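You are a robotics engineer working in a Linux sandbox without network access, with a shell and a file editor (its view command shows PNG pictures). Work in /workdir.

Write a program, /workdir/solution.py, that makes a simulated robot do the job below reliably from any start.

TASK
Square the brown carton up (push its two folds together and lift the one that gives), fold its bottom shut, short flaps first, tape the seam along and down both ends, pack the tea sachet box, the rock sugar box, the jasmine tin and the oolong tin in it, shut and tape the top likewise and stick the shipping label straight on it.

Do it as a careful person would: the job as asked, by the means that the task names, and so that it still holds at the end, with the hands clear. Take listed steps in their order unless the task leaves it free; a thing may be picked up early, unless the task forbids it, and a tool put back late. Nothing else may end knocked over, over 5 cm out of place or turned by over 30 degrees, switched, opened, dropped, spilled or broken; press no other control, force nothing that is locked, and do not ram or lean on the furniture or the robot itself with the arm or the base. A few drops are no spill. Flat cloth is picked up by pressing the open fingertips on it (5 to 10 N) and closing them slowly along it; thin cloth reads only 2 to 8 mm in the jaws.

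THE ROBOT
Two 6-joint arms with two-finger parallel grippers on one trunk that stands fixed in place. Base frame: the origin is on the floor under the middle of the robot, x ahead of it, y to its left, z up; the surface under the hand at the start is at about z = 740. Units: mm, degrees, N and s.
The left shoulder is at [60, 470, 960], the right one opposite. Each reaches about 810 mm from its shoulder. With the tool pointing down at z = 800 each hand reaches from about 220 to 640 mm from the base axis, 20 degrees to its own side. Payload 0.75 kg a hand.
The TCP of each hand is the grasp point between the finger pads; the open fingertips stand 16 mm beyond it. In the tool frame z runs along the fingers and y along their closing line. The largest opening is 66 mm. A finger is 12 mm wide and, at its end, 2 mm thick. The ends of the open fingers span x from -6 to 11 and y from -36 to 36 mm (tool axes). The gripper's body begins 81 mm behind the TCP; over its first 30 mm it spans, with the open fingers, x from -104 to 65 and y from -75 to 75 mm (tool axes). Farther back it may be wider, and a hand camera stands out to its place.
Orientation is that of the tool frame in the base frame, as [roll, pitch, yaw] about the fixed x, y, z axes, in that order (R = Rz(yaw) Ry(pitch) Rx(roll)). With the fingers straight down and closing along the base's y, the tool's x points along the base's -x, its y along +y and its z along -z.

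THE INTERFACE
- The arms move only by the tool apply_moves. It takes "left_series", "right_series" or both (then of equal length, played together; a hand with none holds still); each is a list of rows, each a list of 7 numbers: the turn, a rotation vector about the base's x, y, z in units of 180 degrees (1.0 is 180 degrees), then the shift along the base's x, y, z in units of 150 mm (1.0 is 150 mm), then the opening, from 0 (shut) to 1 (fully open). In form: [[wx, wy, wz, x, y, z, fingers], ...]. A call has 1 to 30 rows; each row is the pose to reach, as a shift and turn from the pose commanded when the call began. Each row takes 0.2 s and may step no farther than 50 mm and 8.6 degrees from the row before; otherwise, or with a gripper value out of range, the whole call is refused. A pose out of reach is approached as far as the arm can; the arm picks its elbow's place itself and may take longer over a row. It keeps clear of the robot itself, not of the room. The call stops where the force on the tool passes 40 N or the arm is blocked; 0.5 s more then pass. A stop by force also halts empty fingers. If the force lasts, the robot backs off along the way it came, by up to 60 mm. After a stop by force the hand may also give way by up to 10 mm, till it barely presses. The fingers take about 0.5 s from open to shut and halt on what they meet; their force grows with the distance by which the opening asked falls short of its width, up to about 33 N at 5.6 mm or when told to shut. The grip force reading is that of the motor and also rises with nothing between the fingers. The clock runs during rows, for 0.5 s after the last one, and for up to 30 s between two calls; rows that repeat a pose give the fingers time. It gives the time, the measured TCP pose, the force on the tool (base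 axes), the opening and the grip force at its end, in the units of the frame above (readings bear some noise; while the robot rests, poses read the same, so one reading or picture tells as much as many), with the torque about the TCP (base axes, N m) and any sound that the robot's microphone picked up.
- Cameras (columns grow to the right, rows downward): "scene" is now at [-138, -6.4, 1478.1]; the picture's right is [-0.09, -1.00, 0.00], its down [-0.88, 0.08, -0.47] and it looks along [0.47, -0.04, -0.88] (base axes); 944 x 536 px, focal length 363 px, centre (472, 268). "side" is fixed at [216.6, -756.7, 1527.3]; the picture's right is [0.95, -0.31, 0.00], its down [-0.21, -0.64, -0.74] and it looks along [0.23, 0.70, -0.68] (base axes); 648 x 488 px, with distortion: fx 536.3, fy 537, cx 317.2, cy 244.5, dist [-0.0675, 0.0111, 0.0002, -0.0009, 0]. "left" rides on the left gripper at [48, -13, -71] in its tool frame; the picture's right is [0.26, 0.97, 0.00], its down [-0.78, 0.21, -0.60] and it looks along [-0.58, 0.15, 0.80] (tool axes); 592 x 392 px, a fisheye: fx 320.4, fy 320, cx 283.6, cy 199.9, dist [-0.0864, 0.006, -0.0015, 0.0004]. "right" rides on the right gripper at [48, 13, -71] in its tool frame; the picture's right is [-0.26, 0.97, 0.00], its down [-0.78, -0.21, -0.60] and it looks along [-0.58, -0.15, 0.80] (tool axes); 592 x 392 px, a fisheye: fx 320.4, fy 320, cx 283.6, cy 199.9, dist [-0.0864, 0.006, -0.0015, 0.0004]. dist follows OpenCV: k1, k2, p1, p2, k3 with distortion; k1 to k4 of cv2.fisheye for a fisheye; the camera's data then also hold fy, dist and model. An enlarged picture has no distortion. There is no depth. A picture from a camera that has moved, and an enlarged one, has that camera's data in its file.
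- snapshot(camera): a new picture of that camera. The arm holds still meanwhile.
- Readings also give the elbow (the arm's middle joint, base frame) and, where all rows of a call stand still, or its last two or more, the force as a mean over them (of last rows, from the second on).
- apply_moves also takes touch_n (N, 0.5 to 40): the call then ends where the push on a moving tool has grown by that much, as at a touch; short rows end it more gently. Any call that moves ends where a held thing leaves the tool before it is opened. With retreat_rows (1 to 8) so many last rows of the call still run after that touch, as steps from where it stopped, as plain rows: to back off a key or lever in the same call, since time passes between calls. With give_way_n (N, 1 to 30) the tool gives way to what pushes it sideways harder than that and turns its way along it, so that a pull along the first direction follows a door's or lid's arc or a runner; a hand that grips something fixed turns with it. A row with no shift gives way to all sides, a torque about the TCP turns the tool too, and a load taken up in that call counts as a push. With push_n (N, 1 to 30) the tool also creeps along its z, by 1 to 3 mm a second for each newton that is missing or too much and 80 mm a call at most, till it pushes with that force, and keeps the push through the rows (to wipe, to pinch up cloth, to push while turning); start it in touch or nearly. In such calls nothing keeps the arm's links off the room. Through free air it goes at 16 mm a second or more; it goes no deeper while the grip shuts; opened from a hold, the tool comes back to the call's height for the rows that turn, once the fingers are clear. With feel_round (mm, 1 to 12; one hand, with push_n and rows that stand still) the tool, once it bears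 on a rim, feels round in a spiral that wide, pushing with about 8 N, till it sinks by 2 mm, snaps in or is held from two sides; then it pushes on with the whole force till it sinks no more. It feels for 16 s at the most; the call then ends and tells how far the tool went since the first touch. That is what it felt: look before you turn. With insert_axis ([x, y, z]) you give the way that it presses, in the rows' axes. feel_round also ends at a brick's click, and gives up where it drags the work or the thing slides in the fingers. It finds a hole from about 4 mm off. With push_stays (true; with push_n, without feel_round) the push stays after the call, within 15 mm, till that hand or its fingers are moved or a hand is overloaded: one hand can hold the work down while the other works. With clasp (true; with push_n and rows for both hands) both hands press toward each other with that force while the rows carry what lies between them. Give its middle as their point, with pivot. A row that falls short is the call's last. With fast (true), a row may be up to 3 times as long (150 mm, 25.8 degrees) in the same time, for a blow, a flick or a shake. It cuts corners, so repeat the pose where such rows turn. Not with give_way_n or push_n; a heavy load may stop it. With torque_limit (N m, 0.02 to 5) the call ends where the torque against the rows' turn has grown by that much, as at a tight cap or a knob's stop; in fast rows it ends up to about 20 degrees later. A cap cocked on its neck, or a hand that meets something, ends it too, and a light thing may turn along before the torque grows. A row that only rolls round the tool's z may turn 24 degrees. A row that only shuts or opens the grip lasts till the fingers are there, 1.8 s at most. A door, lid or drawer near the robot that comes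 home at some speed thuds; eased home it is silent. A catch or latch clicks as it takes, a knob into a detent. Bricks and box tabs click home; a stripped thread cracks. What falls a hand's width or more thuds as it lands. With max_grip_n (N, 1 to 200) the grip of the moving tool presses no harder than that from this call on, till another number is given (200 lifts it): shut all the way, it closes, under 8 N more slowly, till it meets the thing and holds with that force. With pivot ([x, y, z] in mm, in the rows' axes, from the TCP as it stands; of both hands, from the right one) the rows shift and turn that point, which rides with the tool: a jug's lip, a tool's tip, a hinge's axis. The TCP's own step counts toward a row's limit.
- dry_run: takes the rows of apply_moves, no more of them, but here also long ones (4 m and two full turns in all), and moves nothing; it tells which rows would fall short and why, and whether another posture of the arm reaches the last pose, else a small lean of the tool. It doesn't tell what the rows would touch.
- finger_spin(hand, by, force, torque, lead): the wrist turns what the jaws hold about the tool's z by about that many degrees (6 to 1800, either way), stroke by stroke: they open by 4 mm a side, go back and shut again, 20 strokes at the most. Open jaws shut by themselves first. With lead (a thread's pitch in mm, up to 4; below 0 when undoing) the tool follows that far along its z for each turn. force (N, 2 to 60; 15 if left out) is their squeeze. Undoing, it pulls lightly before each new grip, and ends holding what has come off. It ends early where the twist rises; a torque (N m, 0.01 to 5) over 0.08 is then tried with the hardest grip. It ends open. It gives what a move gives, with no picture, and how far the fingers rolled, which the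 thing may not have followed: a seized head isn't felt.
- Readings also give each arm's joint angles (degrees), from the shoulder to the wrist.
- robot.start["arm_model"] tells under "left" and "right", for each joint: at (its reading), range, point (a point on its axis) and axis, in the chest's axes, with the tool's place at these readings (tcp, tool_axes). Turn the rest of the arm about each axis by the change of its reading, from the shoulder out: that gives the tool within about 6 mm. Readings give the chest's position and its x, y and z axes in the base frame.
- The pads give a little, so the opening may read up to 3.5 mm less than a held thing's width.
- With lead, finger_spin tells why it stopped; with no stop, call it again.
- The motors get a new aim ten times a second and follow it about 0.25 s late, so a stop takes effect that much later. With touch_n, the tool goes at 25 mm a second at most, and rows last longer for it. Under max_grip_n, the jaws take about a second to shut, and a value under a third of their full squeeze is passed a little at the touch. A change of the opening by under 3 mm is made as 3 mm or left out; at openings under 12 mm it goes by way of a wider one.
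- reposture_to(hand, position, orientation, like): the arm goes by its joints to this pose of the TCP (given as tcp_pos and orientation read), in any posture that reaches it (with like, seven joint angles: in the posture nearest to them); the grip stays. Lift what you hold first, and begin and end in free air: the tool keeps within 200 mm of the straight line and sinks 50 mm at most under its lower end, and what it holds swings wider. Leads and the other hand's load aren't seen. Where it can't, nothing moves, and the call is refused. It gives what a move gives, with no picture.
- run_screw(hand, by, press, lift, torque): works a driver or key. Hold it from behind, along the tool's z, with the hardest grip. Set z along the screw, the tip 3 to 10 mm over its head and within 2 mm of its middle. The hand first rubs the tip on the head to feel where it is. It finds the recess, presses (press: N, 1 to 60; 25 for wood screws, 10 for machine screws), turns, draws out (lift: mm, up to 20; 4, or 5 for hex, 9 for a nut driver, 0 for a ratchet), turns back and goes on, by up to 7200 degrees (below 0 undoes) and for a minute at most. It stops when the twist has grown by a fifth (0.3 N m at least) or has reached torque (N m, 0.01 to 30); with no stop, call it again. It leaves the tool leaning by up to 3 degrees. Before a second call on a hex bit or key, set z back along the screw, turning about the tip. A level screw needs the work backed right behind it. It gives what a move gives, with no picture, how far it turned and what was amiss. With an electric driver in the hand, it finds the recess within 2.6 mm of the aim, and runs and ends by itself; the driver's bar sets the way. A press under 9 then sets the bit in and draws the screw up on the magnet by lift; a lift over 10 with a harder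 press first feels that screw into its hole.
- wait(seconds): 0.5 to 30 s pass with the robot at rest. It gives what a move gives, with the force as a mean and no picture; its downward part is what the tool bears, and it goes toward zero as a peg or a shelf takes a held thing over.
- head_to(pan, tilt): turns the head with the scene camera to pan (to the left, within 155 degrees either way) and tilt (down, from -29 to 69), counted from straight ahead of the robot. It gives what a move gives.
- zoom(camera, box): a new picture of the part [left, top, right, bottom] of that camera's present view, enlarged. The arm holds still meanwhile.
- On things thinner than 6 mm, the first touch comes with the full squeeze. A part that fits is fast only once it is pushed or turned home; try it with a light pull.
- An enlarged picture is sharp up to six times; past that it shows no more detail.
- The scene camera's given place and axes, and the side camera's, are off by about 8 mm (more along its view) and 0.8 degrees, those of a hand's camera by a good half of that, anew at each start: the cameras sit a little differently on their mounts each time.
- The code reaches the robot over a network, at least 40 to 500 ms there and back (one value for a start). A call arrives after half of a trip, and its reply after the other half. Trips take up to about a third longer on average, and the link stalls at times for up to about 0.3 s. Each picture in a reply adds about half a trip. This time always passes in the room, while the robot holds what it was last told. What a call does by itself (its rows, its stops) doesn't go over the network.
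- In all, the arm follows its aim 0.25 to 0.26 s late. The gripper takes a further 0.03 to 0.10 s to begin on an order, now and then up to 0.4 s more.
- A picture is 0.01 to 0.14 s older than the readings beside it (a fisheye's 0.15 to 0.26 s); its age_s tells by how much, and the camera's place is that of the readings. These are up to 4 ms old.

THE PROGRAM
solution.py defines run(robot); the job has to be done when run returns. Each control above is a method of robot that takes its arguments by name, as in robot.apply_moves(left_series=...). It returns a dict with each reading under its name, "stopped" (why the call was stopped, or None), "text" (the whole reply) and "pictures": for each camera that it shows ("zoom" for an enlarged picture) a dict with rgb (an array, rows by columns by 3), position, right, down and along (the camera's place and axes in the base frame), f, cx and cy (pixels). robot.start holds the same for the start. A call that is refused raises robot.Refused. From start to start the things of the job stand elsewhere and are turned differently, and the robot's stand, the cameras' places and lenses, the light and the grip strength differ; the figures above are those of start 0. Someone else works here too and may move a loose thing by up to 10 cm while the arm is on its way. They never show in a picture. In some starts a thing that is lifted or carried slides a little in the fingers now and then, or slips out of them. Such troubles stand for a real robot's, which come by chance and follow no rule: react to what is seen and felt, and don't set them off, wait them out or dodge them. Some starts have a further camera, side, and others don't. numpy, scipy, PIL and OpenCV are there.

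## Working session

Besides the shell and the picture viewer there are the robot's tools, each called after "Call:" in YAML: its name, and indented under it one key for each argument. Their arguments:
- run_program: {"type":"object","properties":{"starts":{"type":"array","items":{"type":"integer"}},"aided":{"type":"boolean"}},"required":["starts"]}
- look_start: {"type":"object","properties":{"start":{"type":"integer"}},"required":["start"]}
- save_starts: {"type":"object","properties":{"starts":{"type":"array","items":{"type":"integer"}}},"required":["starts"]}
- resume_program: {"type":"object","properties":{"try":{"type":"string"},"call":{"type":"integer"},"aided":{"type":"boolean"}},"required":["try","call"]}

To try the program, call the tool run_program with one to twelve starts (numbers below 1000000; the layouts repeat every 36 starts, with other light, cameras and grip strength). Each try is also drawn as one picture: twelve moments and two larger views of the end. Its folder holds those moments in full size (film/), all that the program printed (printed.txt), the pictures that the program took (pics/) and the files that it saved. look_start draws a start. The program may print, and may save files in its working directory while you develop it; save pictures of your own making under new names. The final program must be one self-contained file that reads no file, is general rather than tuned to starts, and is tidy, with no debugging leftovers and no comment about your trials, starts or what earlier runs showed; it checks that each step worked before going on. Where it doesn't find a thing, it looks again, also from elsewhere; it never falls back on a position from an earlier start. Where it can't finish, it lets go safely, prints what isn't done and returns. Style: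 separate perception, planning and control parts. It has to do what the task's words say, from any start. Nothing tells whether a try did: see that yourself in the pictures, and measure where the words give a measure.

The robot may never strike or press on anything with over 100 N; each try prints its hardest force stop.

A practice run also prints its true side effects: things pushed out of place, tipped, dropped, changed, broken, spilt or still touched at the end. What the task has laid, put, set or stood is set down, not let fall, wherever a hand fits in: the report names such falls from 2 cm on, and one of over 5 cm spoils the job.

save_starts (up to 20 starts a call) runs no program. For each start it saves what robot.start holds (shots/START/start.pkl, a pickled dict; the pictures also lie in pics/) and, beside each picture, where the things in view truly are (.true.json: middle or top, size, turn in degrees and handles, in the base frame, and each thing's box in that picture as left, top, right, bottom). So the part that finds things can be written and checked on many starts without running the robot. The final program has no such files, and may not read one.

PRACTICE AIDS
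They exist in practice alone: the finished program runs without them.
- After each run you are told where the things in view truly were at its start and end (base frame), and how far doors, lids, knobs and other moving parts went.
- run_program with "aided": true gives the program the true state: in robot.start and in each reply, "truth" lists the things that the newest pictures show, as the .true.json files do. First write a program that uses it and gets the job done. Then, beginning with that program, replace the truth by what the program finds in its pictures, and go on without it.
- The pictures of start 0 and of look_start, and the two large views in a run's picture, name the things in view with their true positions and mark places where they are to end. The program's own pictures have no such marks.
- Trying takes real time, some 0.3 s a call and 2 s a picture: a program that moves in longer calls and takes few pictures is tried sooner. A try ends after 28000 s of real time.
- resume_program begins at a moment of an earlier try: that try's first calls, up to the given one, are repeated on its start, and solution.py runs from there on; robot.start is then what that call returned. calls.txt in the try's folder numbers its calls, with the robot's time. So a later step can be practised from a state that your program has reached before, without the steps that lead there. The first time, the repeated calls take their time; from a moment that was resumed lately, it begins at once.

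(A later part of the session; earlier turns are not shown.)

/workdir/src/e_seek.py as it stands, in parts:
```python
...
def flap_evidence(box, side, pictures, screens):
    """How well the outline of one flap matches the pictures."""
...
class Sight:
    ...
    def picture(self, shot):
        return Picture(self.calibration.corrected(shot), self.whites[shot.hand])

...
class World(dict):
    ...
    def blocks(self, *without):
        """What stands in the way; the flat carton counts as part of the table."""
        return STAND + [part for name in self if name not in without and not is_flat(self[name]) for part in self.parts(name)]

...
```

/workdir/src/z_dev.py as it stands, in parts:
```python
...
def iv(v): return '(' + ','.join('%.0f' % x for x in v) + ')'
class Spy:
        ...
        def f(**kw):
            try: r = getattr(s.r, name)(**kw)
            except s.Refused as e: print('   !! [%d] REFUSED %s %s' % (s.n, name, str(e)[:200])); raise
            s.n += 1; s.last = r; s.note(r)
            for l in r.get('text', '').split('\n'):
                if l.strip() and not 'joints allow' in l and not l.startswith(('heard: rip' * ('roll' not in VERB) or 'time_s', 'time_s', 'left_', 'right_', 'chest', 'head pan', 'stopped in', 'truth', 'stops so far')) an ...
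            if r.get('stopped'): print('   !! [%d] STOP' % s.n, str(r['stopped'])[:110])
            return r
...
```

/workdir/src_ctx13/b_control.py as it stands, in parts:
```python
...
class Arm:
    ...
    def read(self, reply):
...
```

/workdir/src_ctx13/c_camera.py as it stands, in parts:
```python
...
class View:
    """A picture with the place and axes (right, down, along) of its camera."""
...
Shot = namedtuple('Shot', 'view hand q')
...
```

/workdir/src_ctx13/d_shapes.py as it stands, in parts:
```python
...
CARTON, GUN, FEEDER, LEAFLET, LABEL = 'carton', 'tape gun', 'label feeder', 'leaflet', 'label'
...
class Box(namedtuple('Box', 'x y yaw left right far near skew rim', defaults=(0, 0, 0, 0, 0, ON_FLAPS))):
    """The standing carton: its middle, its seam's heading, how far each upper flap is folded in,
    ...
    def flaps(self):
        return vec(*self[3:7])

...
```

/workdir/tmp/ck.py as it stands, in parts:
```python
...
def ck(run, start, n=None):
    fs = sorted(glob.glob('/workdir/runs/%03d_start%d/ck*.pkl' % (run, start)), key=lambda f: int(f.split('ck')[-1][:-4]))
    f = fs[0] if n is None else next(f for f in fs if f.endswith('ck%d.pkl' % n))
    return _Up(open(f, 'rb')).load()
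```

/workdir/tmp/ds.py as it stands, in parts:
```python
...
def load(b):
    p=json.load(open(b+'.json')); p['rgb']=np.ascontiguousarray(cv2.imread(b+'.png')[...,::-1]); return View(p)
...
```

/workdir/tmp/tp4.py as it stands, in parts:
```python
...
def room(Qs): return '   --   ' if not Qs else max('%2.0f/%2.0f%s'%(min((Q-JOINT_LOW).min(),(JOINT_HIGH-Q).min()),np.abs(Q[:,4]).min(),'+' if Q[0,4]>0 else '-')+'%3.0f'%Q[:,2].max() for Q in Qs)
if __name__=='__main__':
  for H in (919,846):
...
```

```bash
cd /workdir && grep -E "^\s+\[(3[12][0-9]|3[3-9][0-9]|40[0-9])\]" runs/099_start0/moves.txt | grep -E "fold_short|shut_bottom" | cut -c1-190; for s in 2 21 31 13 4 26 30 18; do echo start $s; grep -E "shut_bottom<|shut_bottom " runs/099_start$s/moves.txt | head -8 | cut -c1-190; grep -A8 "== 3" runs/099_start$s/log.txt | grep "see carton" | cut -c1-170 | tail -4 | head -3; done 2>&1 | head -110
```

```text
  [318] fold_short_flaps<shut_bottom | l p(257,93,968) miss(-0,1,0) r1 F(0,0,1) w6.8 | r p(488,-81,965) miss(1,-2,3) r0 F(2,2,2) w6.8
  [320] fold_short_flaps<shut_bottom | l p(304,63,887) miss(-12,4,-13) r3 F(8,-6,10) w4.6 | r p(445,-45,884) miss(8,-11,-10) r2 F(-4,5,7) w5.7
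  [322] fold_short_flaps<shut_bottom | l p(304,58,1035) miss(1,-1,-2) r1 F(1,-0,-1) w6.8 | r p(443,-49,1035) miss(-2,3,-2) r0 F(-4,-4,-2) w6.8
  [342] shut_bottom<persist | l p(424,55,976) miss(2,-0,-1) r0 F(2,-2,1) w6.8 | r p(287,-94,975) miss(-0,0,0) r0 F(-0,1,2) w6.8
  [343] shut_bottom<persist | l p(409,36,972) miss(-8,-8,2) r2 F(8,-1,1) w6.2 | r p(308,-68,974) miss(3,0,0) r1 F(-4,-6,1) w6.2
  [344] shut_bottom<persist | l p(404,30,971) miss(-14,-12,-1) r2 F(8,3,1) w5.9 | r p(317,-57,970) miss(4,-0,-1) r1 F(-7,-8,2) w5.9
  [368] fold_short_flaps<shut_bottom | l p(245,79,971) miss(1,-1,-3) r0 F(-0,0,1) w5.1 | r p(474,-108,970) miss(-1,1,-2) r0 F(2,1,1) w5.9
  [370] fold_short_flaps<shut_bottom | l p(293,45,882) miss(-12,5,-8) r2 F(7,-4,7) w3.8 | r p(429,-68,879) miss(8,-11,-5) r2 F(-6,4,7) w4.9
  [372] fold_short_flaps<shut_bottom | l p(294,38,1032) miss(-2,1,1) r1 F(0,0,-1) w5.1 | r p(425,-69,1033) miss(1,-0,-0) r0 F(-0,0,-2) w5.9
  [393] shut_bottom<persist | l p(389,13,977) miss(-0,-1,-2) r0 F(1,0,1) w5.1 | r p(253,-140,975) miss(-1,1,-0) r0 F(0,0,2) w5.9
  [394] shut_bottom<persist | l p(366,-14,972) miss(-2,-1,2) r0 F(-3,4,-1) w5.1 | r p(275,-111,974) miss(1,-1,-0) r0 F(-2,-3,-0) w5.9
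  [395] shut_bottom<persist | l p(359,-23,968) miss(-5,-3,2) r1 F(3,1,2) w5.1 | r p(285,-100,968) miss(1,-1,1) r0 F(-3,-3,0) w5.9
  [396] shut_bottom<persist | l p(355,-30,961) miss(-9,-5,-0) r1 F(4,3,5) w5.1 | r p(293,-90,961) miss(2,-1,-0) r0 F(-3,-5,1) w6.2
  [397] shut_bottom<persist | l p(343,-41,950) miss(-3,-2,-0) r1 F(2,0,3) w5.1 | r p(300,-83,951) miss(0,-2,-1) r0 F(-2,-2,0) w5.9
  [398] shut_bottom<persist | l p(339,-46,935) miss(-4,-1,0) r1 F(2,1,2) w5.1 | r p(305,-78,938) miss(0,-1,-2) r0 F(-1,-3,1) w5.9
  [399] shut_bottom<persist | l p(340,-49,925) miss(-7,-1,-4) r1 F(4,1,6) w5.4 | r p(310,-76,926) miss(-2,-1,-5) r0 F(2,-1,7) w5.7
  [400] shut_bottom<persist | l p(340,-52,925) miss(-7,3,-14) r2 F(4,-0,13) w5.9 | r p(314,-77,918) miss(-7,-0,-7) r1 F(4,-1,9) w5.1
  [402] shut_bottom<persist | l p(395,19,994) miss(1,1,-2) r0 F(0,-1,-2) w5.1 | r p(244,-145,991) miss(0,-3,1) r0 F(1,3,0) w5.9
start 2
  [432] fold_short_flaps<shut_bottom | l p(254,89,969) miss(-1,0,-1) r0 F(0,-1,1) w6.8 | r p(487,-85,972) miss(-0,-0,-4) r1 F(1,1,2) w6.8
  [434] fold_short_flaps<shut_bottom | l p(299,60,882) miss(-10,3,-8) r2 F(8,-4,6) w4.6 | r p(442,-46,878) miss(9,-13,-4) r2 F(-4,6,8) w5.7
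  [436] fold_short_flaps<shut_bottom | l p(302,53,1034) miss(-1,-0,-1) r1 F(-0,1,-1) w6.8 | r p(441,-51,1031) miss(-2,1,2) r0 F(-5,-4,-3) w6.8
  [456] shut_bottom<persist | l p(418,52,975) miss(2,2,-0) r0 F(2,-0,1) w6.8 | r p(280,-94,975) miss(-1,-0,-0) r0 F(-0,1,2) w6.8
  [457] shut_bottom<persist | l p(401,34,976) miss(-7,-7,-2) r1 F(6,0,-1) w6.5 | r p(302,-70,973) miss(2,2,1) r1 F(-5,-6,-1) w6.2
  [458] shut_bottom<persist | l p(396,26,974) miss(-11,-9,-4) r2 F(8,1,1) w5.9 | r p(312,-58,970) miss(2,1,-0) r0 F(-6,-7,1) w6.2
  [459] shut_bottom<persist | l p(385,13,967) miss(-9,-6,-6) r2 F(4,3,5) w6.8 | r p(320,-49,963) miss(3,0,-3) r0 F(-7,-7,3) w6.5
  [460] shut_bottom<persist | l p(377,4,956) miss(-9,-4,-7) r1 F(4,1,5) w6.8 | r p(327,-40,953) miss(3,-1,-4) r1 F(-6,-5,3) w6.8
  [443] see carton (350,-21,142,98,101,-1,-2,-5,917) 0.88/3000 n1 err(2,2) y-1.4 FBF:0
  [455] see carton (349,-21,142,98,101,-1,-2,-5,917) 0.78/4380 n3 err(1,2) y-1.5 BBF:-1 BTF:1 BW:93 FBF:0 FTF:-0 LBF:98 LW:87 RBF:99 RW:87
  [471] see carton (349,-18,141,88,88,50,48,-5,917) 0.89/2875 n1 err(-2,3) y-0.4 FBF:51
start 21
  [323] fold_short_flaps<shut_bottom | l p(276,95,970) miss(-1,-0,-2) r0 F(-0,-1,2) w6.7 | r p(507,-83,968) miss(-0,1,0) r0 F(6,5,-0) w6.7
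  [325] fold_short_flaps<shut_bottom | l p(320,64,882) miss(-10,3,-8) r3 F(6,-3,7) w4.8 | r p(461,-43,879) miss(10,-12,-5) r2 F(-5,6,8) w5.5
  [327] fold_short_flaps<shut_bottom | l p(322,60,1033) miss(1,-1,0) r0 F(0,1,-2) w6.7 | r p(459,-48,1032) miss(-0,2,1) r0 F(-5,-3,-2) w6.7
  [349] shut_bottom<persist | l p(440,58,977) miss(-0,1,-2) r0 F(7,-5,2) w6.7 | r p(299,-90,975) miss(0,1,0) r0 F(0,1,1) w6.7
  [350] shut_bottom<persist | l p(423,40,973) miss(-8,-8,1) r1 F(8,-1,2) w6.3 | r p(323,-63,973) miss(1,1,1) r0 F(-6,-8,0) w6.3
  [351] shut_bottom<persist | l p(417,32,970) miss(-12,-10,-1) r2 F(10,1,2) w5.9 | r p(333,-52,969) miss(1,-0,0) r0 F(-7,-8,2) w6.3
  [352] shut_bottom<persist | l p(409,23,964) miss(-12,-10,-3) r2 F(8,0,2) w5.9 | r p(342,-42,962) miss(1,-1,-1) r0 F(-7,-7,2) w6.3
  [353] shut_bottom<persist | l p(401,13,952) miss(-11,-7,-2) r2 F(3,4,5) w6.3 | r p(349,-34,952) miss(1,-2,-2) r0 F(-7,-8,3) w7.0
  [335] see carton (370,-15,141,97,99,-1,-1,-5,917) 0.91/2945 n1 err(1,-0) y-1.4 FBF:0
  [348] see carton (370,-15,141,97,99,-1,-1,-5,917) 0.82/4610 n3 err(1,-0) y-1.6 BBF:-1 BTF:1 BW:93 FBF:0 FTF:0 LBF:97 LW:87 RBF:98 RW:87
  [365] see carton (372,-11,140,88,88,50,49,-5,917) 0.87/2660 n1 err(-3,0) y-0.8 FBF:51
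start 31
  [272] fold_short_flaps<shut_bottom | l p(254,94,968) miss(0,-1,0) r0 F(-0,-1,1) w6.7 | r p(487,-83,968) miss(1,1,0) r0 F(0,1,1) w6.7
  [274] fold_short_flaps<shut_bottom | l p(299,62,883) miss(-9,4,-9) r3 F(6,-5,5) w5.0 | r p(441,-44,877) miss(10,-11,-3) r1 F(-5,6,5) w5.6
  [276] fold_short_flaps<shut_bottom | l p(303,58,1033) miss(-1,-0,0) r0 F(-0,-1,-3) w6.7 | r p(439,-46,1033) miss(0,0,0) r0 F(-5,-4,-1) w6.7
  [296] shut_bottom<persist | l p(420,59,968) miss(-1,-1,7) r1 F(2,-1,1) w6.7 | r p(280,-92,976) miss(-1,2,-1) r0 F(-0,0,2) w6.7
  [297] shut_bottom<persist | l p(403,38,978) miss(-8,-7,-4) r2 F(8,-0,2) w6.1 | r p(301,-64,974) miss(3,-0,0) r0 F(-5,-7,0) w6.1
  [298] shut_bottom<persist | l p(397,30,976) miss(-12,-9,-6) r2 F(10,1,2) w5.9 | r p(310,-52,970) miss(3,-1,-0) r1 F(-8,-8,1) w6.1
  [299] shut_bottom<persist | l p(387,20,968) miss(-12,-8,-7) r2 F(6,3,4) w6.1 | r p(319,-42,962) miss(4,-2,-1) r0 F(-5,-7,1) w6.1
  [300] shut_bottom<persist | l p(379,11,958) miss(-10,-7,-8) r2 F(5,2,4) w6.3 | r p(326,-35,953) miss(3,-2,-3) r0 F(-7,-6,4) w7.2
  [283] see carton (349,-16,141,98,99,-1,-1,-5,917) 0.88/2990 n1 err(-3,-1) y-1.3 FBF:0
  [295] see carton (349,-16,141,98,99,-1,-1,-5,917) 0.77/4440 n3 err(-3,-0) y-1.2 BBF:-1 BTF:1 BW:93 FBF:0 FTF:-0 LBF:98 LW:87 RBF:99 RW:87
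  [311] see carton (352,-13,140,88,88,50,50,-4,917) 0.89/2885 n1 err(-6,-1) y-0.5 FBF:51
start 13
  [370] fold_short_flaps<shut_bottom | l p(257,96,969) miss(-2,0,-1) r0 F(0,-2,2) w6.7 | r p(485,-84,968) miss(-1,-2,0) r0 F(0,0,0) w6.7
  [372] fold_short_flaps<shut_bottom | l p(301,63,885) miss(-10,5,-11) r3 F(9,-6,9) w4.6 | r p(437,-47,879) miss(12,-12,-5) r2 F(-5,6,7) w5.5
  [374] fold_short_flaps<shut_bottom | l p(301,60,1033) miss(2,-2,-0) r1 F(0,1,-2) w6.7 | r p(436,-51,1033) miss(1,2,-0) r0 F(-5,-3,-2) w6.7
  [394] shut_bottom<persist | l p(417,56,974) miss(1,0,1) r1 F(4,-4,1) w6.7 | r p(277,-89,977) miss(-1,-1,-2) r0 F(1,0,2) w6.7
  [395] shut_bottom<persist | l p(400,37,976) miss(-8,-7,-2) r1 F(8,-1,1) w6.2 | r p(299,-65,972) miss(2,0,2) r0 F(-6,-7,0) w6.2
  [396] shut_bottom<persist | l p(395,29,974) miss(-12,-9,-5) r2 F(9,-1,3) w6.2 | r p(310,-54,969) miss(1,0,1) r0 F(-6,-7,2) w6.2
  [397] shut_bottom<persist | l p(383,16,965) miss(-9,-5,-4) r2 F(6,3,5) w6.4 | r p(318,-45,961) miss(2,-0,-0) r0 F(-5,-7,2) w6.4
  [398] shut_bottom<persist | l p(375,7,955) miss(-9,-4,-5) r2 F(5,1,6) w6.4 | r p(325,-36,950) miss(2,-1,-1) r1 F(-6,-6,4) w6.9
  [381] see carton (347,-17,141,98,100,-1,-2,-5,917) 0.90/2930 n1 err(0,0) y-1.5 FBF:0
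  [393] see carton (347,-17,141,98,100,-1,-2,-5,917) 0.81/4415 n3 err(0,-0) y-1.8 BBF:-1 BTF:1 BW:93 FBF:0 FTF:0 LBF:98 LW:87 RBF:99 RW:87
  [409] see carton (345,-15,139,88,88,50,50,-4,917) 0.90/2745 n1 err(-3,1) y-0.3 FBF:51
start 4
  [287] fold_short_flaps<shut_bottom | l p(258,97,969) miss(-0,-1,-1) r1 F(-1,-0,2) w6.6 | r p(487,-82,968) miss(3,1,-0) r0 F(2,2,1) w6.9
  [289] fold_short_flaps<shut_bottom | l p(304,65,885) miss(-10,4,-11) r3 F(8,-6,10) w4.6 | r p(446,-39,880) miss(9,-15,-6) r1 F(-6,7,8) w5.6
  [291] fold_short_flaps<shut_bottom | l p(305,60,1031) miss(1,-1,2) r0 F(0,0,-3) w6.6 | r p(446,-44,1033) miss(-4,-0,-0) r1 F(-5,-4,-2) w6.9
  [312] shut_bottom<persist | l p(423,59,974) miss(-0,1,1) r0 F(7,-5,1) w6.6 | r p(281,-89,975) miss(1,2,-0) r0 F(0,0,2) w6.9
  [313] shut_bottom<persist | l p(406,42,974) miss(-9,-8,0) r1 F(9,-2,1) w6.3 | r p(306,-60,973) miss(1,-1,1) r0 F(-5,-8,1) w6.3
  [314] shut_bottom<persist | l p(400,34,972) miss(-13,-10,-2) r2 F(10,3,1) w5.9 | r p(315,-49,969) miss(1,-1,0) r1 F(-5,-7,1) w5.9
  [315] shut_bottom<persist | l p(391,23,964) miss(-12,-9,-4) r2 F(5,4,2) w5.9 | r p(324,-40,961) miss(2,-2,0) r1 F(-6,-7,2) w6.3
  [316] shut_bottom<persist | l p(383,14,954) miss(-11,-7,-4) r1 F(5,4,5) w6.3 | r p(331,-32,951) miss(2,-2,-1) r1 F(-6,-7,4) w7.3
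  [299] see carton (352,-14,141,99,100,-0,-2,-5,917) 0.90/2990 n1 err(-4,0) y-0.9 FBF:0
  [311] see carton (352,-14,141,99,100,-0,-2,-5,917) 0.82/4685 n3 err(-4,0) y-1.1 BBF:-1 BTF:1 BW:93 FBF:0 FTF:0 LBF:99 LW:87 RBF:99 RW:87
  [327] see carton (351,-13,140,88,88,50,50,-4,917) 0.85/2605 n1 err(-7,2) y-0.6 FBF:51
start 26
  [252] fold_short_flaps<shut_bottom | l p(232,106,970) miss(-0,-1,-2) r1 F(0,-1,2) w6.8 | r p(440,-98,970) miss(2,0,-2) r0 F(2,0,3) w6.8
  [254] fold_short_flaps<shut_bottom | l p(274,67,883) miss(-10,6,-9) r2 F(7,-7,6) w4.4 | r p(401,-56,880) miss(9,-10,-6) r1 F(-6,5,8) w5.4
  [256] fold_short_flaps<shut_bottom | l p(276,63,1032) miss(-1,-0,1) r0 F(-0,0,-3) w6.8 | r p(402,-57,1032) miss(-3,1,1) r0 F(-0,0,-3) w6.8
  [275] shut_bottom<persist | l p(397,48,969) miss(-1,1,6) r1 F(3,-2,1) w6.8 | r p(246,-88,978) miss(-3,1,-3) r0 F(-0,1,2) w6.8
  [276] shut_bottom<persist | l p(374,32,978) miss(-6,-7,-4) r1 F(10,-1,-0) w6.1 | r p(265,-62,972) miss(5,-0,2) r1 F(-6,-7,2) w6.5
  [277] shut_bottom<persist | l p(367,23,976) miss(-9,-8,-7) r2 F(8,2,0) w5.8 | r p(275,-52,968) miss(6,-0,2) r1 F(-6,-7,2) w6.1
  [278] shut_bottom<persist | l p(357,14,969) miss(-9,-7,-8) r2 F(7,-0,3) w6.5 | r p(285,-43,959) miss(6,-1,2) r1 F(-6,-8,2) w6.5
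  [279] shut_bottom<persist | l p(348,5,956) miss(-8,-5,-7) r1 F(4,4,4) w6.8 | r p(293,-36,950) miss(5,-2,-1) r0 F(-7,-8,4) w7.5
  [262] see carton (320,-19,135,92,91,-2,-1,-3,917) 0.92/2910 n1 err(-1,-1) y-0.6 FBF:0 RBF:91 RW:88
  [274] see carton (319,-19,135,92,91,-2,-1,-4,917) 0.75/4160 n3 err(-1,-0) y-0.8 BBF:-1 BTF:2 BW:92 FBF:0 FTF:-0 LBF:93 LW:88 RBF:91 RW:88
  [290] see carton (320,-16,134,88,88,51,51,-4,917) 0.96/2865 n1 err(-3,-0) y-0.6 FBF:52 RBF:91
start 30
  [388] fold_short_flaps<shut_bottom | l p(220,94,973) miss(1,1,-5) r0 F(0,-1,1) w6.8 | r p(438,-100,969) miss(0,-1,-1) r1 F(1,0,2) w6.8
  [390] fold_short_flaps<shut_bottom | l p(264,60,880) miss(-10,4,-6) r2 F(7,-4,5) w4.8 | r p(393,-63,874) miss(11,-8,0) r1 F(-6,4,3) w5.6
  [392] fold_short_flaps<shut_bottom | l p(268,55,1032) miss(-2,-0,1) r0 F(1,0,-3) w6.8 | r p(391,-63,1030) miss(2,2,3) r1 F(-0,1,-3) w6.8
  [411] shut_bottom<persist | l p(380,46,974) miss(1,-1,1) r1 F(1,0,-0) w6.8 | r p(230,-90,979) miss(-1,-1,-4) r0 F(-2,0,2) w6.8
  [412] shut_bottom<persist | l p(362,27,974) miss(-8,-6,-0) r1 F(8,-1,1) w6.4 | r p(253,-67,972) miss(3,1,2) r0 F(-5,-6,0) w6.4
  [413] shut_bottom<persist | l p(354,20,972) miss(-11,-8,-2) r2 F(10,-1,2) w6.0 | r p(263,-57,969) miss(3,0,0) r1 F(-6,-8,2) w6.4
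  [414] shut_bottom<persist | l p(342,8,965) miss(-9,-5,-4) r2 F(3,3,4) w6.4 | r p(272,-48,961) miss(4,-1,-0) r0 F(-6,-6,2) w6.4
  [415] shut_bottom<persist | l p(334,0,955) miss(-8,-4,-6) r2 F(6,3,5) w6.4 | r p(280,-40,951) miss(4,-2,-2) r1 F(-6,-6,4) w7.2
  [398] see carton (305,-23,137,99,102,-2,-2,-5,917) 0.84/2685 n1 err(1,-3) y-1.0 FBF:-2 RBF:100 RW:87
  [410] see carton (305,-23,137,99,102,-2,-2,-5,917) 0.71/3860 n3 err(1,-2) y-1.3 BBF:-1 BTF:1 BW:93 FBF:-2 FTF:0 LBF:99 LW:87 RBF:100 RW:87
  [426] see carton (303,-22,135,88,88,50,56,-5,917) 0.84/2505 n1 err(-3,-3) y-0.6 FBF:52 RBF:91
start 18
  [302] fold_short_flaps<shut_bottom | l p(252,90,967) miss(2,0,1) r1 F(-0,-2,2) w6.8 | r p(488,-82,970) miss(2,-2,-2) r0 F(3,2,1) w6.8
  [304] fold_short_flaps<shut_bottom | l p(302,59,884) miss(-11,4,-10) r2 F(8,-6,6) w4.7 | r p(445,-45,882) miss(8,-12,-8) r2 F(-5,6,10) w5.4
  [306] fold_short_flaps<shut_bottom | l p(305,54,1035) miss(-2,1,-2) r1 F(1,-0,-3) w6.8 | r p(442,-51,1030) miss(-1,3,3) r0 F(-5,-4,-4) w6.8
  [327] shut_bottom<persist | l p(428,51,976) miss(1,-2,-1) r0 F(6,-4,1) w6.8 | r p(290,-98,978) miss(-1,-1,-3) r1 F(-0,1,2) w6.8
  [328] shut_bottom<persist | l p(414,29,974) miss(-9,-6,-0) r2 F(8,-0,2) w6.1 | r p(311,-74,972) miss(3,1,2) r1 F(-6,-7,1) w6.5
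  [329] shut_bottom<persist | l p(407,22,972) miss(-13,-9,-3) r2 F(9,1,1) w6.1 | r p(320,-63,967) miss(4,1,2) r1 F(-6,-8,1) w6.1
  [330] shut_bottom<persist | l p(399,12,966) miss(-14,-9,-5) r2 F(4,5,4) w6.1 | r p(328,-54,959) miss(4,1,2) r1 F(-7,-8,2) w6.1
  [331] shut_bottom<persist | l p(391,1,952) miss(-12,-5,-3) r1 F(4,6,5) w6.5 | r p(335,-46,949) miss(4,0,1) r1 F(-7,-9,3) w7.2
  [313] see carton (359,-25,141,99,100,-2,-1,-4,917) 0.88/3050 n1 err(-0,-1) y-1.3 FBF:-0 RBF:100
  [326] see carton (359,-25,141,99,100,-2,-1,-4,917) 0.76/4495 n3 err(-1,-0) y-1.2 BBF:-1 BTF:1 BW:93 FBF:-0 FTF:-0 LBF:100 LW:87 RBF:100 RW:87
  [343] see carton (358,-26,140,88,88,50,51,-4,917) 0.87/2845 n1 err(-4,-1) y0.1 FBF:52 RBF:90
```

View /workdir/runs/099_start0/trouble344.png

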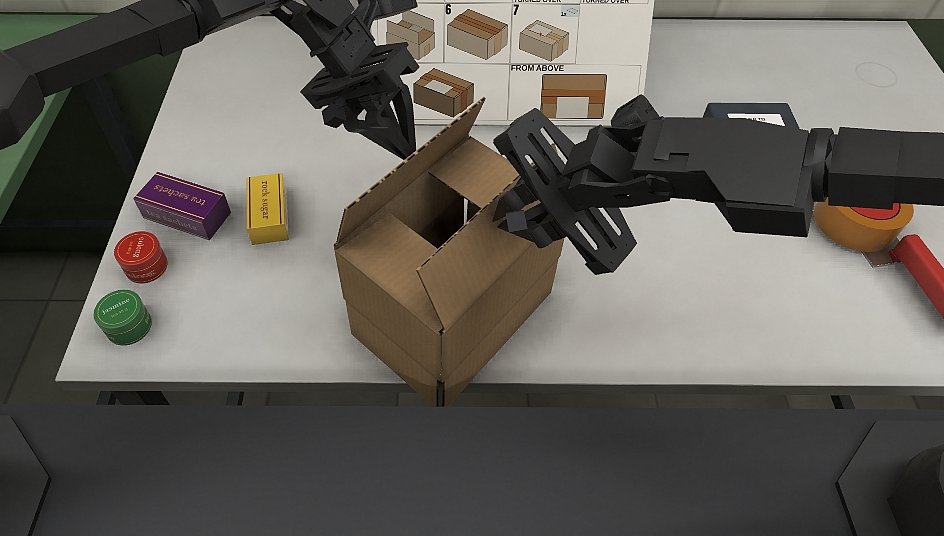

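```bash
cd /workdir && ls runs/099_start0/pics | wc -l; ls runs/099_start0/pics | tail -5; cat tmp/ck.py; echo; sed -n '/== 6/,$p' runs/099_start4/log.txt | cut -c1-200 | head -40; grep -E "splay" runs/099_start4/moves.txt runs/099_start2/moves.txt runs/099_start21/moves.txt runs/099_start18/moves.txt | cut -c1-200
```

```text
308
775_right.png
776_zoom.json
776_zoom.png
788_zoom.json
788_zoom.png
import sys, glob, pickle, time, numpy as np
for f in sorted(glob.glob('/workdir/src/[a-z]_*.py')): exec(compile(open(f).read(), f, 'exec'))
def ck(run, start, n=None):
    fs = sorted(glob.glob('/workdir/runs/%03d_start%d/ck*.pkl' % (run, start)), key=lambda f: int(f.split('ck')[-1][:-4]))
    f = fs[0] if n is None else next(f for f in fs if f.endswith('ck%d.pkl' % n))
    return _Up(open(f, 'rb')).load()

== 6 turn the carton upright done, ck 508, t 0 cpu 20
  [510] see carton (353,-17,93,1,3,4,17,0,844) 0.86/1950 n1 err(1,-0) y0.1 LTF:2 RTF:1 RW:89
  [510] place (340,25,134) wish 0/2 rate 1.00 footing 12 cpu 0
  [522] see carton (353,-17,93,1,3,4,18,1,844) 0.70/3055 n3 err(0,-0) y0.3 BTF:1 BW:91 FTF:1 LBF:90 LTF:2 LW:89 RBF:90 RTF:1 RW:89
  [537] see carton (341,26,133,-2,2,4,0,-1,844) 0.78/2245 n1 err(2,-1) y-0.3 LTF:0
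  [551] see carton (341,26,134,-2,2,4,0,-1,844) 0.70/3535 n3 err(2,-1) y-0.4 BBF:90 BTF:1 BW:91 FBF:90 FTF:1 LTF:0 LW:89 RTF:0 RW:89
  [561] see carton (377,60,129,-2,1,-5,-46,-2,844) 0.68/2195 n1 err(2,0) y0.1 FTF:-8 LTF:0 LW:89
  [561] TROUBLE a long flap is not bent out @ persist:2126 splay:2474
  [561]  | l p(296,471,1053) miss(2,-1,4) r0 F(2,0,0) w66.0 | r p(297,-469,1055) miss(1,-1,3) r0 F(3,0,1) w66.0
  [569] see carton (377,60,129,-2,1,-5,-46,-2,844) 0.68/2195 n1 err(2,0) y0.2 FTF:-8 LTF:0 LW:89
  [569] place (340,25,134) wish 0/2 rate 1.00 footing 12 cpu 0
  [575] see carton (377,60,129,-2,1,-5,-46,-1,844) 0.63/3105 n2 err(1,0) y-0.1 BBF:90 BTF:-44 BW:91 FBF:90 FTF:-8 LTF:0 RBF:90 RTF:0 RW:89
  [584] see carton (340,25,133,-2,1,-5,-45,-2,844) 0.67/2030 n1 err(2,0) y0.7 FTF:-8 LTF:0
  [598] see carton (341,25,134,-2,1,-5,-45,-2,844) 0.61/3200 n3 err(2,-0) y0.4 BBF:90 BTF:-44 BW:91 FBF:90 FTF:-8 LTF:0 LW:89 RTF:0 RW:89
  [608] see carton (397,73,131,-3,2,-91,-45,-1,844) 0.66/2100 n1 err(3,0) y0.6 FTF:-7 LTF:0 LW:89
== 7 open its top wide done, ck 608, t 0 cpu 34
  [610] see carton (397,73,131,-3,2,-91,-44,-1,844) 0.67/2170 n1 err(2,0) y0.4 FTF:-7 LTF:0 LW:89
  [613] place (340,25,134) wish 0/1 rate 1.00 footing 12 cpu 0
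  [619] see carton (397,73,131,-3,2,-91,-44,-1,844) 0.57/2840 n2 err(2,0) y0.3 BBF:90 BTF:-44 BW:91 FBF:90 FTF:-7 LTF:0 RBF:90 RTF:0 RW:89
  [628] see carton (339,25,134,-2,2,-100,-43,-2,844) 0.68/2270 n1 err(2,1) y0.3 FTF:-7 LTF:0
  [634] see carton (339,25,134,-2,2,-100,-43,-1,844) 0.58/2990 n2 err(2,1) y0.0 BBF:90 BTF:-43 BW:91 FBF:90 FTF:-7 LTF:0 RBF:90 RTF:0 RW:89
  [638] see carton (339,26,134,-2,2,-100,-43,-2,844) 0.68/2170 n1 err(2,2) y-0.2 BBF:90 BTF:-43 BW:91 FBF:90 FTF:-7 LTF:0 RBF:90 RTF:0 RW:89
   !! [662] STOP stopped in row 13 (left hand): the force on the tool passed its limit at 51 N (the readings are from after the
  [662] TROUBLE stopped in row 13 (left hand): the force on the tool passed its limit at 51 N (the readings are from @ persist:2126 pack:2486 put_in:2513
  [662]  | l p(336,23,823) miss(0,0,0) r0 F(-3,5,-0) w53.1 | r p(316,-97,873) miss(0,0,0) r0 F(0,-1,3) w2.3
  [673] see carton (346,29,132,-3,1,-100,-42,-2,844) 0.59/1950 n1 err(2,2) y0.5 LTF:0
  [682] see carton (346,27,132,-3,1,-100,-42,-1,844) 0.57/2905 n2 err(1,2) y-0.3 BBF:90 BTF:-42 BW:91 FBF:90 FTF:65 LTF:0 RBF:90 RTF:0 RW:89
  [686] see carton (346,28,132,-3,2,-100,-42,-1,844) 0.57/1845 n1 err(1,3) y-0.1 BBF:90 BTF:-42 BW:91 FBF:90 FTF:65 LTF:0 RBF:90 RTF:0 RW:89
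   !! [709] heard: crack
   !! [709] STOP stopped in row 2 (left hand): the force on the tool passed its limit at 48 N (the readings are from after the 
  [709] TROUBLE stopped in row 2 (left hand): the force on the tool passed its limit at 48 N (the readings are from  @ persist:2126 pack:2486 put_in:2510 put_down:2184
  [709]  | l p(332,39,846) miss(0,0,0) r0 F(-2,1,5) w49.8 | r p(321,-97,873) miss(0,0,0) r0 F(-2,-2,5) w2.3
  [722] see carton (351,26,132,-3,2,-100,-42,-1,844) 0.61/2025 n1 err(1,3) y-0.7 LTF:0
  [726] see rock suga (389,46,766) 0.55/315 n3 err(-61,-4,102) y3 t7
  [732] see carton (351,26,132,-3,2,-100,-42,-1,844) 0.60/2985 n2 err(1,2) y-0.8 BBF:90 BTF:-42 BW:91 FBF:90 FTF:86 LTF:0 RBF:90 RTF:0 RW:89
  [736] see carton (351,26,132,-3,2,-100,-42,-1,844) 0.60/1940 n1 err(1,2) y-0.6 BBF:90 BTF:-42 BW:91 FBF:90 FTF:86 LTF:0 RBF:90 RTF:0 RW:89
   !! [760] STOP stopped in row 3 (left hand): the force on the tool passed its limit at 52 N (the readings are from after the 
  [760] TROUBLE stopped in row 3 (left hand): the force on the tool passed its limit at 52 N (the readings are from  @ persist:2126 pack:2486 put_in:2510 put_down:2183
  [760]  | l p(330,-3,880) miss(0,0,0) r0 F(0,-1,4) w53.5 | r p(325,-96,872) miss(0,0,0) r0 F(-1,-1,3) w2.3
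   !! [766] heard: thud
runs/099_start4/moves.txt:  [552] splay<persist | l p(373,73,899) miss(-2,0,0) r1 F(1,-1,1) w66.0 | r p(310,-24,897) miss(1,2,2) r1 F(1,1,0) w66.0
runs/099_start4/moves.txt:  [554] splay<persist | l p(396,97,957) miss(0,-0,-3) r0 F(0,0,-2) w66.0 | r p(288,-45,957) miss(-3,-0,-3) r1 F(-0,2,-2) w66.0
runs/099_start4/moves.txt:  [599] splay<persist | l p(370,72,899) miss(0,0,-0) r1 F(0,-1,1) w66.0 | r p(312,-23,898) miss(-1,1,1) r0 F(-0,1,1) w66.0
runs/099_start4/moves.txt:  [601] splay<persist | l p(397,98,955) miss(-1,-2,-1) r1 F(-0,1,-2) w66.0 | r p(283,-45,958) miss(2,-1,-4) r1 F(-0,1,-3) w66.0
runs/099_start2/moves.txt:  [710] splay<persist | l p(367,72,902) miss(1,-0,-3) r0 F(0,-1,2) w65.9 | r p(310,-24,900) miss(0,-0,-1) r0 F(0,1,2) w65.9
runs/099_start2/moves.txt:  [712] splay<persist | l p(395,98,956) miss(-1,-2,-2) r0 F(0,1,-1) w65.9 | r p(285,-48,955) miss(0,0,-1) r0 F(-0,-1,-3) w65.9
runs/099_start21/moves.txt:  [617] splay<persist | l p(398,92,900) miss(0,-3,-1) r0 F(1,-2,2) w65.9 | r p(334,-5,900) miss(4,1,-1) r1 F(0,0,1) w65.9
runs/099_start21/moves.txt:  [619] splay<persist | l p(425,111,953) miss(0,2,1) r0 F(0,-0,-2) w65.9 | r p(314,-28,955) miss(-2,1,-1) r0 F(-1,-1,-2) w65.9
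runs/099_start18/moves.txt:  [599] splay<persist | l p(365,71,899) miss(3,-1,0) r1 F(1,-1,2) w65.9 | r p(309,-23,898) miss(0,-2,1) r0 F(0,1,1) w65.9
runs/099_start18/moves.txt:  [601] splay<persist | l p(395,96,955) miss(-2,-2,-1) r1 F(-0,1,-2) w65.9 | r p(285,-52,954) miss(-1,3,-0) r0 F(-0,-0,-2) w65.9
```

```bash
cd /workdir && for s in 2 21 31 13 26 18; do echo start $s; sed -n '/== 6/,/== 7/p' runs/099_start$s/log.txt | cut -c1-150; done; cat src/c_camera.py | sed -n 1,50p
```

```text
start 2
== 6 turn the carton upright done, ck 665, t 0 cpu 25
  [668] see carton (351,-19,92,1,3,4,19,2,844) 0.85/1945 n1 err(4,-2) y-0.1 LTF:1 RTF:1 RW:88
  [668] place (340,25,134) wish 0/2 rate 0.98 footing 51 cpu 0
  [680] see carton (351,-19,92,1,3,4,19,2,844) 0.70/3000 n3 err(3,-2) y-0.1 BTF:1 BW:92 FTF:0 LBF:90 LTF:1 LW:88 RBF:90 RTF:1 RW:88
  [695] see carton (340,24,134,-1,3,3,19,-1,844) 0.80/2245 n1 err(5,1) y-0.6 LTF:-0
  [709] see carton (339,24,134,-1,3,3,19,-1,844) 0.63/3155 n3 err(5,1) y-0.7 BBF:90 BTF:1 BW:92 FBF:90 FTF:0 LTF:-0 LW:88 RTF:1 RW:88
  [719] see carton (335,20,132,-1,2,-54,-43,-0,844) 0.66/2125 n1 err(4,4) y-0.7 FTF:-42 LTF:-0
== 7 open its top wide done, ck 719, t 0 cpu 17
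start 21
== 6 turn the carton upright done, ck 571, t 0 cpu 20
  [574] see carton (368,-19,91,1,3,3,13,0,844) 0.84/1975 n1 err(3,-3) y-0.3 LTF:1 RTF:1 RW:90
  [574] place (370,40,134) wish 0/2 rate 0.89 footing 2 cpu 0
  [586] see carton (368,-20,91,1,3,3,13,0,844) 0.68/3125 n3 err(3,-3) y-0.3 BTF:1 BW:90 FTF:0 LBF:90 LTF:1 LW:90 RBF:90 RTF:1 RW:90
  [602] see carton (369,43,133,-2,3,3,-0,-2,844) 0.79/2305 n1 err(4,-2) y-0.2 FTF:0 LTF:-1 LW:90
  [616] see carton (368,43,133,-2,3,3,-0,-2,844) 0.65/3450 n3 err(4,-1) y-0.5 BBF:90 BTF:1 BW:90 FBF:90 FTF:0 LTF:-1 LW:90 RTF:1 RW:90
  [627] see carton (367,44,130,-2,2,-57,-43,-2,844) 0.68/2100 n1 err(4,0) y0.4 FTF:-42 LTF:-1 LW:90
== 7 open its top wide done, ck 627, t 0 cpu 19
start 31
== 6 turn the carton upright done, ck 486, t 0 cpu 21
  [488] see carton (353,2,92,1,3,4,16,1,844) 0.84/1925 n1 err(1,-2) y-0.3 LTF:1 RTF:1
  [488] place (340,25,134) wish 0/2 rate 1.00 footing 62 cpu 0
  [500] see carton (353,2,92,1,3,4,16,1,844) 0.70/3065 n3 err(0,-2) y-0.2 BTF:0 BW:91 FTF:1 LBF:90 LTF:1 LW:89 RBF:90 RTF:1 RW:89
  [515] see carton (341,27,133,-2,2,4,-0,-1,844) 0.79/2375 n1 err(3,-1) y-0.2 FTF:1 LTF:0
  [529] see carton (341,27,133,-2,2,4,-0,-1,844) 0.67/3425 n3 err(3,-1) y-0.2 BBF:90 BTF:0 BW:91 FBF:90 FTF:1 LTF:0 LW:89 RTF:0 RW:89
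  [539] see carton (340,29,131,-3,2,-55,-42,0,844) 0.65/2155 n1 err(2,2) y-0.1 FTF:-43 LTF:0
== 7 open its top wide done, ck 539, t 0 cpu 18
start 13
== 6 turn the carton upright done, ck 737, t 0 cpu 21
  [738] see carton (346,-20,91,1,2,3,19,1,844) 0.84/1930 n1 err(2,-2) y-0.2 LTF:2 RTF:-0 RW:89
  [738] place (340,25,134) wish 0/2 rate 1.00 footing 22 cpu 0
  [750] see carton (346,-20,91,1,2,3,19,1,844) 0.68/2975 n3 err(2,-2) y-0.1 BTF:0 BW:91 FTF:0 LBF:90 LTF:2 LW:89 RBF:90 RTF:-0 RW:89
  [765] see carton (339,27,134,-2,1,3,-0,-1,844) 0.77/2250 n1 err(4,-2) y-0.4 FTF:0 LTF:-0
  [779] see carton (339,26,133,-2,1,3,-0,-1,844) 0.67/3410 n3 err(4,-2) y-0.3 BBF:90 BTF:0 BW:91 FBF:90 FTF:0 LTF:-0 LW:89 RTF:-0 RW:89
  [789] see carton (335,26,132,-2,0,-54,-44,-2,844) 0.69/2170 n1 err(2,2) y-0.1 FTF:-43 LTF:-0
== 7 open its top wide done, ck 789, t 0 cpu 19
start 26
== 6 turn the carton upright done, ck 586, t 0 cpu 20
  [589] see carton (353,-21,88,1,2,1,18,2,844) 0.95/2270 n1 err(-0,-1) y-0.4 LTF:0 RTF:2 RW:87
  [589] place (340,25,134) wish 0/2 rate 0.87 footing 49 cpu 0
  [601] see carton (353,-21,88,1,2,1,18,3,844) 0.76/3470 n3 err(-1,-1) y-0.4 BTF:1 BW:93 FTF:-0 LBF:90 LTF:0 LW:87 RBF:90 RTF:2 RW:87
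  [616] see carton (341,21,134,-2,1,1,1,1,844) 0.80/2450 n1 err(2,-1) y0.1 FTF:-0 LTF:-0
  [630] see carton (340,22,134,-2,1,1,1,1,844) 0.65/3455 n3 err(2,-1) y0.1 BBF:90 BTF:1 BW:93 FBF:90 FTF:-0 LTF:-0 LW:87 RTF:0 RW:87
  [640] see carton (342,22,134,-4,2,-46,-45,2,844) 0.66/2105 n1 err(2,0) y-0.1 FTF:-44 LTF:-0
== 7 open its top wide done, ck 640, t 0 cpu 14
start 18
== 6 turn the carton upright done, ck 554, t 0 cpu 25
  [557] see carton (311,-19,90,1,3,3,-1,2,844) 0.78/2185 n1 err(1,-1) y-0.2 LTF:2 RTF:2 RW:88
  [557] place (340,25,134) wish 0/2 rate 0.91 footing 60 cpu 0
  [569] see carton (311,-19,90,1,3,3,-1,2,844) 0.66/3220 n3 err(1,-1) y-0.4 BTF:1 BW:92 FTF:1 LBF:90 LTF:2 LW:88 RBF:90 RTF:2 RW:88
  [584] see carton (339,23,133,-2,1,2,-0,1,844) 0.78/2390 n1 err(2,-1) y0.1 FTF:1 LTF:-0
  [598] see carton (339,23,133,-2,1,2,-0,0,844) 0.66/3500 n3 err(2,-1) y0.1 BBF:90 BTF:1 BW:92 FBF:90 FTF:1 LTF:-0 LW:88 RTF:-0 RW:88
  [608] see carton (339,22,132,-2,1,-54,-48,2,844) 0.70/2255 n1 err(1,1) y-0.6 FTF:-45 LTF:-0
== 7 open its top wide done, ck 608, t 0 cpu 16


# ======================================================================================
# Perception: pictures and the cameras' calibration
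# ======================================================================================

class View:
    """A picture with the place and axes (right, down, along) of its camera."""

    def __init__(self, picture):
        self.rgb = np.ascontiguousarray(picture['rgb'])
        self.position = vec(*picture['position'])
        u, _, v = np.linalg.svd(np.column_stack([picture['right'], picture['down'], picture['along']]))
        self.axes = u @ v
        self.focal = vec(picture['f'], picture.get('fy') or picture['f'])
        self.centre = vec(picture['cx'], picture['cy']) - 0.5
        self.fisheye = vec(*picture['dist']) if picture.get('model') == 'fisheye' else None
        self.size = vec(*self.rgb.shape[1::-1])

    def stretch(self, angle):
        return 1 + sum(k * angle ** (2 * i + 2) for i, k in enumerate(self.fisheye))

    def project(self, points):
        """The pixels of these points; for a point behind the camera, one far outside of the picture."""
        local = (np.asarray(points) - self.position) @ self.axes
        across, ahead = local[..., :2], local[..., 2:]
        if self.fisheye is None:
            return self.centre + self.focal * across / np.maximum(ahead, 1e-2)
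        radius = np.linalg.norm(across, axis=-1, keepdims=True) + 1e-9
        angle = np.arctan2(radius, ahead)
        return self.centre + self.focal * across / radius * angle * self.stretch(np.minimum(angle, 1.4))

    def bearings(self, pixels):
        """The directions of these pixels in the camera's own axes."""
        across = (np.asarray(pixels, float) - self.centre) / self.focal
        radius = np.linalg.norm(across, axis=-1, keepdims=True) + 1e-9
        angle = np.arctan(radius)
        if self.fisheye is not None:
            for _ in range(8):
                angle = radius / self.stretch(angle)
        return np.concatenate([across / radius * np.sin(angle), np.cos(angle)], axis=-1)

    def on_level(self, pixels, z):
        """Where the rays of these pixels meet the level z."""
        rays = self.bearings(pixels) @ self.axes.T
        return self.position + rays * (z - self.position[2]) / np.minimum(rays[..., 2:], -1e-3)

    def shows(self, pixels, border=2):
        return ((pixels >= border) & (pixels <= self.size - 1 - border)).all(axis=-1)
```

```bash
cd /workdir && cat runs/099_start4/pics/608_zoom.json | head -c 600; echo; cat > tmp/fl.py <<'E'
exec(open('tmp/ck.py').read())
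import re, json
def pic(J, run, start, n, cam='zoom', q=None):
    b = '/workdir/runs/%03d_start%d/pics/%03d_%s' % (run, start, n, cam)
    d = json.load(open(b + '.json')); d['rgb'] = cv2.imread(b + '.png')[..., ::-1]
    return J.sight.picture(Shot(View(d), None, None))
if __name__ == '__main__':
  for start in (0, 4, 2, 21, 31, 13, 26, 30, 18):
    J = ck(99, start)[0]
    cks = sorted(int(f.split('ck')[-1][:-4]) for f in glob.glob('runs/099_start%d/ck*.pkl' % start))
    prev = None
    for l in open('runs/099_start%d/log.txt' % start):
        m = re.match(r'\s+\[(\d+)\] see carton \(([-\d,]+)\) \S+ n1 (.*)', l)
        if not m: continue
        v = [float(x) for x in m.group(2).split(',')]
        if len(v) < 9: continue
        n = int(m.group(1)); box = Box(*v)
        if prev is not None and np.abs(box.flaps[2:] - prev.flaps[2:]).max() > 25 and 'BTF' not in m.group(3)[:40] + 'x' and not (box.flaps == 90).all():
            W = ck(99, start, min([c for c in cks if c >= n] or [cks[-1]]))[0].world
            p = [pic(J, 99, start, n)]; out = ''
            for side in (2, 3):
                A = np.arange(-98, 120, 7); e = np.array([flap_evidence(box._replace(**{box._fields[3 + side]: a}), side, p, W.blocks(CARTON)) for a in A])
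                pk = [k for k in np.argsort(-e) if e[k] >= e[max(k - 2, 0):k + 3].max()][:3]
                out += ' | ' + ' '.join('%d:%.0f' % (A[k], e[k]) for k in pk)
            print(start, n, iv(box.flaps), int(box.rim), out, re.sub(r'err\S+ y\S+', '', m.group(3))[:30])
        prev = box
E
OMP_NUM_THREADS=1 python3 tmp/fl.py
```

```text
{"position": [-125.5, -0.1, 1491.1], "right": [-0.0009, -1.0, 0.0], "down": [-0.7888, 0.0007, -0.6146], "along": [0.6146, -0.0005, -0.7888], "f": 1101.9, "cx": 497.3, "cy": 226.7, "age_s": 0.043}Traceback (most recent call last):
  File "/workdir/tmp/fl.py", line 20, in <module>
    p = [pic(J, 99, start, n)]; out = ''
         ~~~^^^^^^^^^^^^^^^^^
  File "/workdir/tmp/fl.py", line 5, in pic
    d = json.load(open(b + '.json')); d['rgb'] = cv2.imread(b + '.png')[..., ::-1]
                  ~~~~^^^^^^^^^^^^^
FileNotFoundError: [Errno 2] No such file or directory: '/workdir/runs/099_start0/pics/379_zoom.json'
```

```bash
cd /workdir && ls runs/099_start0/pics | grep png | tr '\n' ' ' | cut -c1-1800; echo; sed -n 376,381p runs/099_start0/calls.txt | cut -c1-150
```

```text
000_left.png 000_right.png 000_scene.png 000_side.png 010_scene.png 011_zoom.png 012_zoom.png 013_zoom.png 014_zoom.png 018_left.png 022_left.png 027_left.png 033_left.png 040_left.png 044_left.png 049_left.png 053_left.png 062_right.png 066_right.png 071_right.png 076_right.png 083_right.png 086_right.png 091_right.png 096_right.png 104_zoom.png 105_zoom.png 106_zoom.png 109_zoom.png 110_zoom.png 111_zoom.png 118_left.png 119_zoom.png 134_zoom.png 135_zoom.png 136_zoom.png 143_left.png 144_zoom.png 159_zoom.png 160_zoom.png 161_zoom.png 168_left.png 169_zoom.png 186_zoom.png 187_zoom.png 188_zoom.png 195_left.png 196_zoom.png 209_zoom.png 210_zoom.png 211_zoom.png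 213_zoom.png 214_zoom.png 215_zoom.png 216_zoom.png 226_right.png 228_left.png 229_zoom.png 248_zoom.png 258_right.png 260_left.png 261_zoom.png 305_zoom.png 307_zoom.png 309_zoom.png 310_zoom.png 311_zoom.png 312_zoom.png 323_right.png 325_left.png 326_zoom.png 348_zoom.png 349_zoom.png 351_zoom.png 362_right.png 364_left.png 365_zoom.png 378_zoom.png 387_right.png 390_left.png 391_zoom.png 395_zoom.png 405_zoom.png 415_right.png 417_left.png 418_zoom.png 431_zoom.png 442_right.png 444_left.png 445_zoom.png 462_zoom.png 465_zoom.png 466_zoom.png 475_right.png 477_left.png 478_zoom.png 491_zoom.png 499_right.png 500_zoom.png 509_right.png 510_zoom.png 522_left.png 524_right.png 525_zoom.png 530_zoom.png 533_right.png 534_zoom.png 545_right.png 546_zoom.png 557_right.png 558_zoom.png 569_zoom.png 574_right.png 575_zoom.png 588_right.png 589_zoom.png 598_zoom.png 599_zoom.png 607_right.png 608_zoom.png 619_right.png 620_zoom.png 630_left.png 632_right.png 633_zoom.png 638_zoom.png 641_right.png 642_zoom.png 654_right.png 655_zoom.png 665_right.png 666_zoom.png 675_zoom.png 680_right.png 681_zoom.png 695_right.p

376 1042.8 s apply_moves
377 1048.8 s apply_moves
378 1053.7 s apply_moves
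379 1054.2 s zoom
380 1063.8 s apply_moves
381 1069.6 s apply_moves
```

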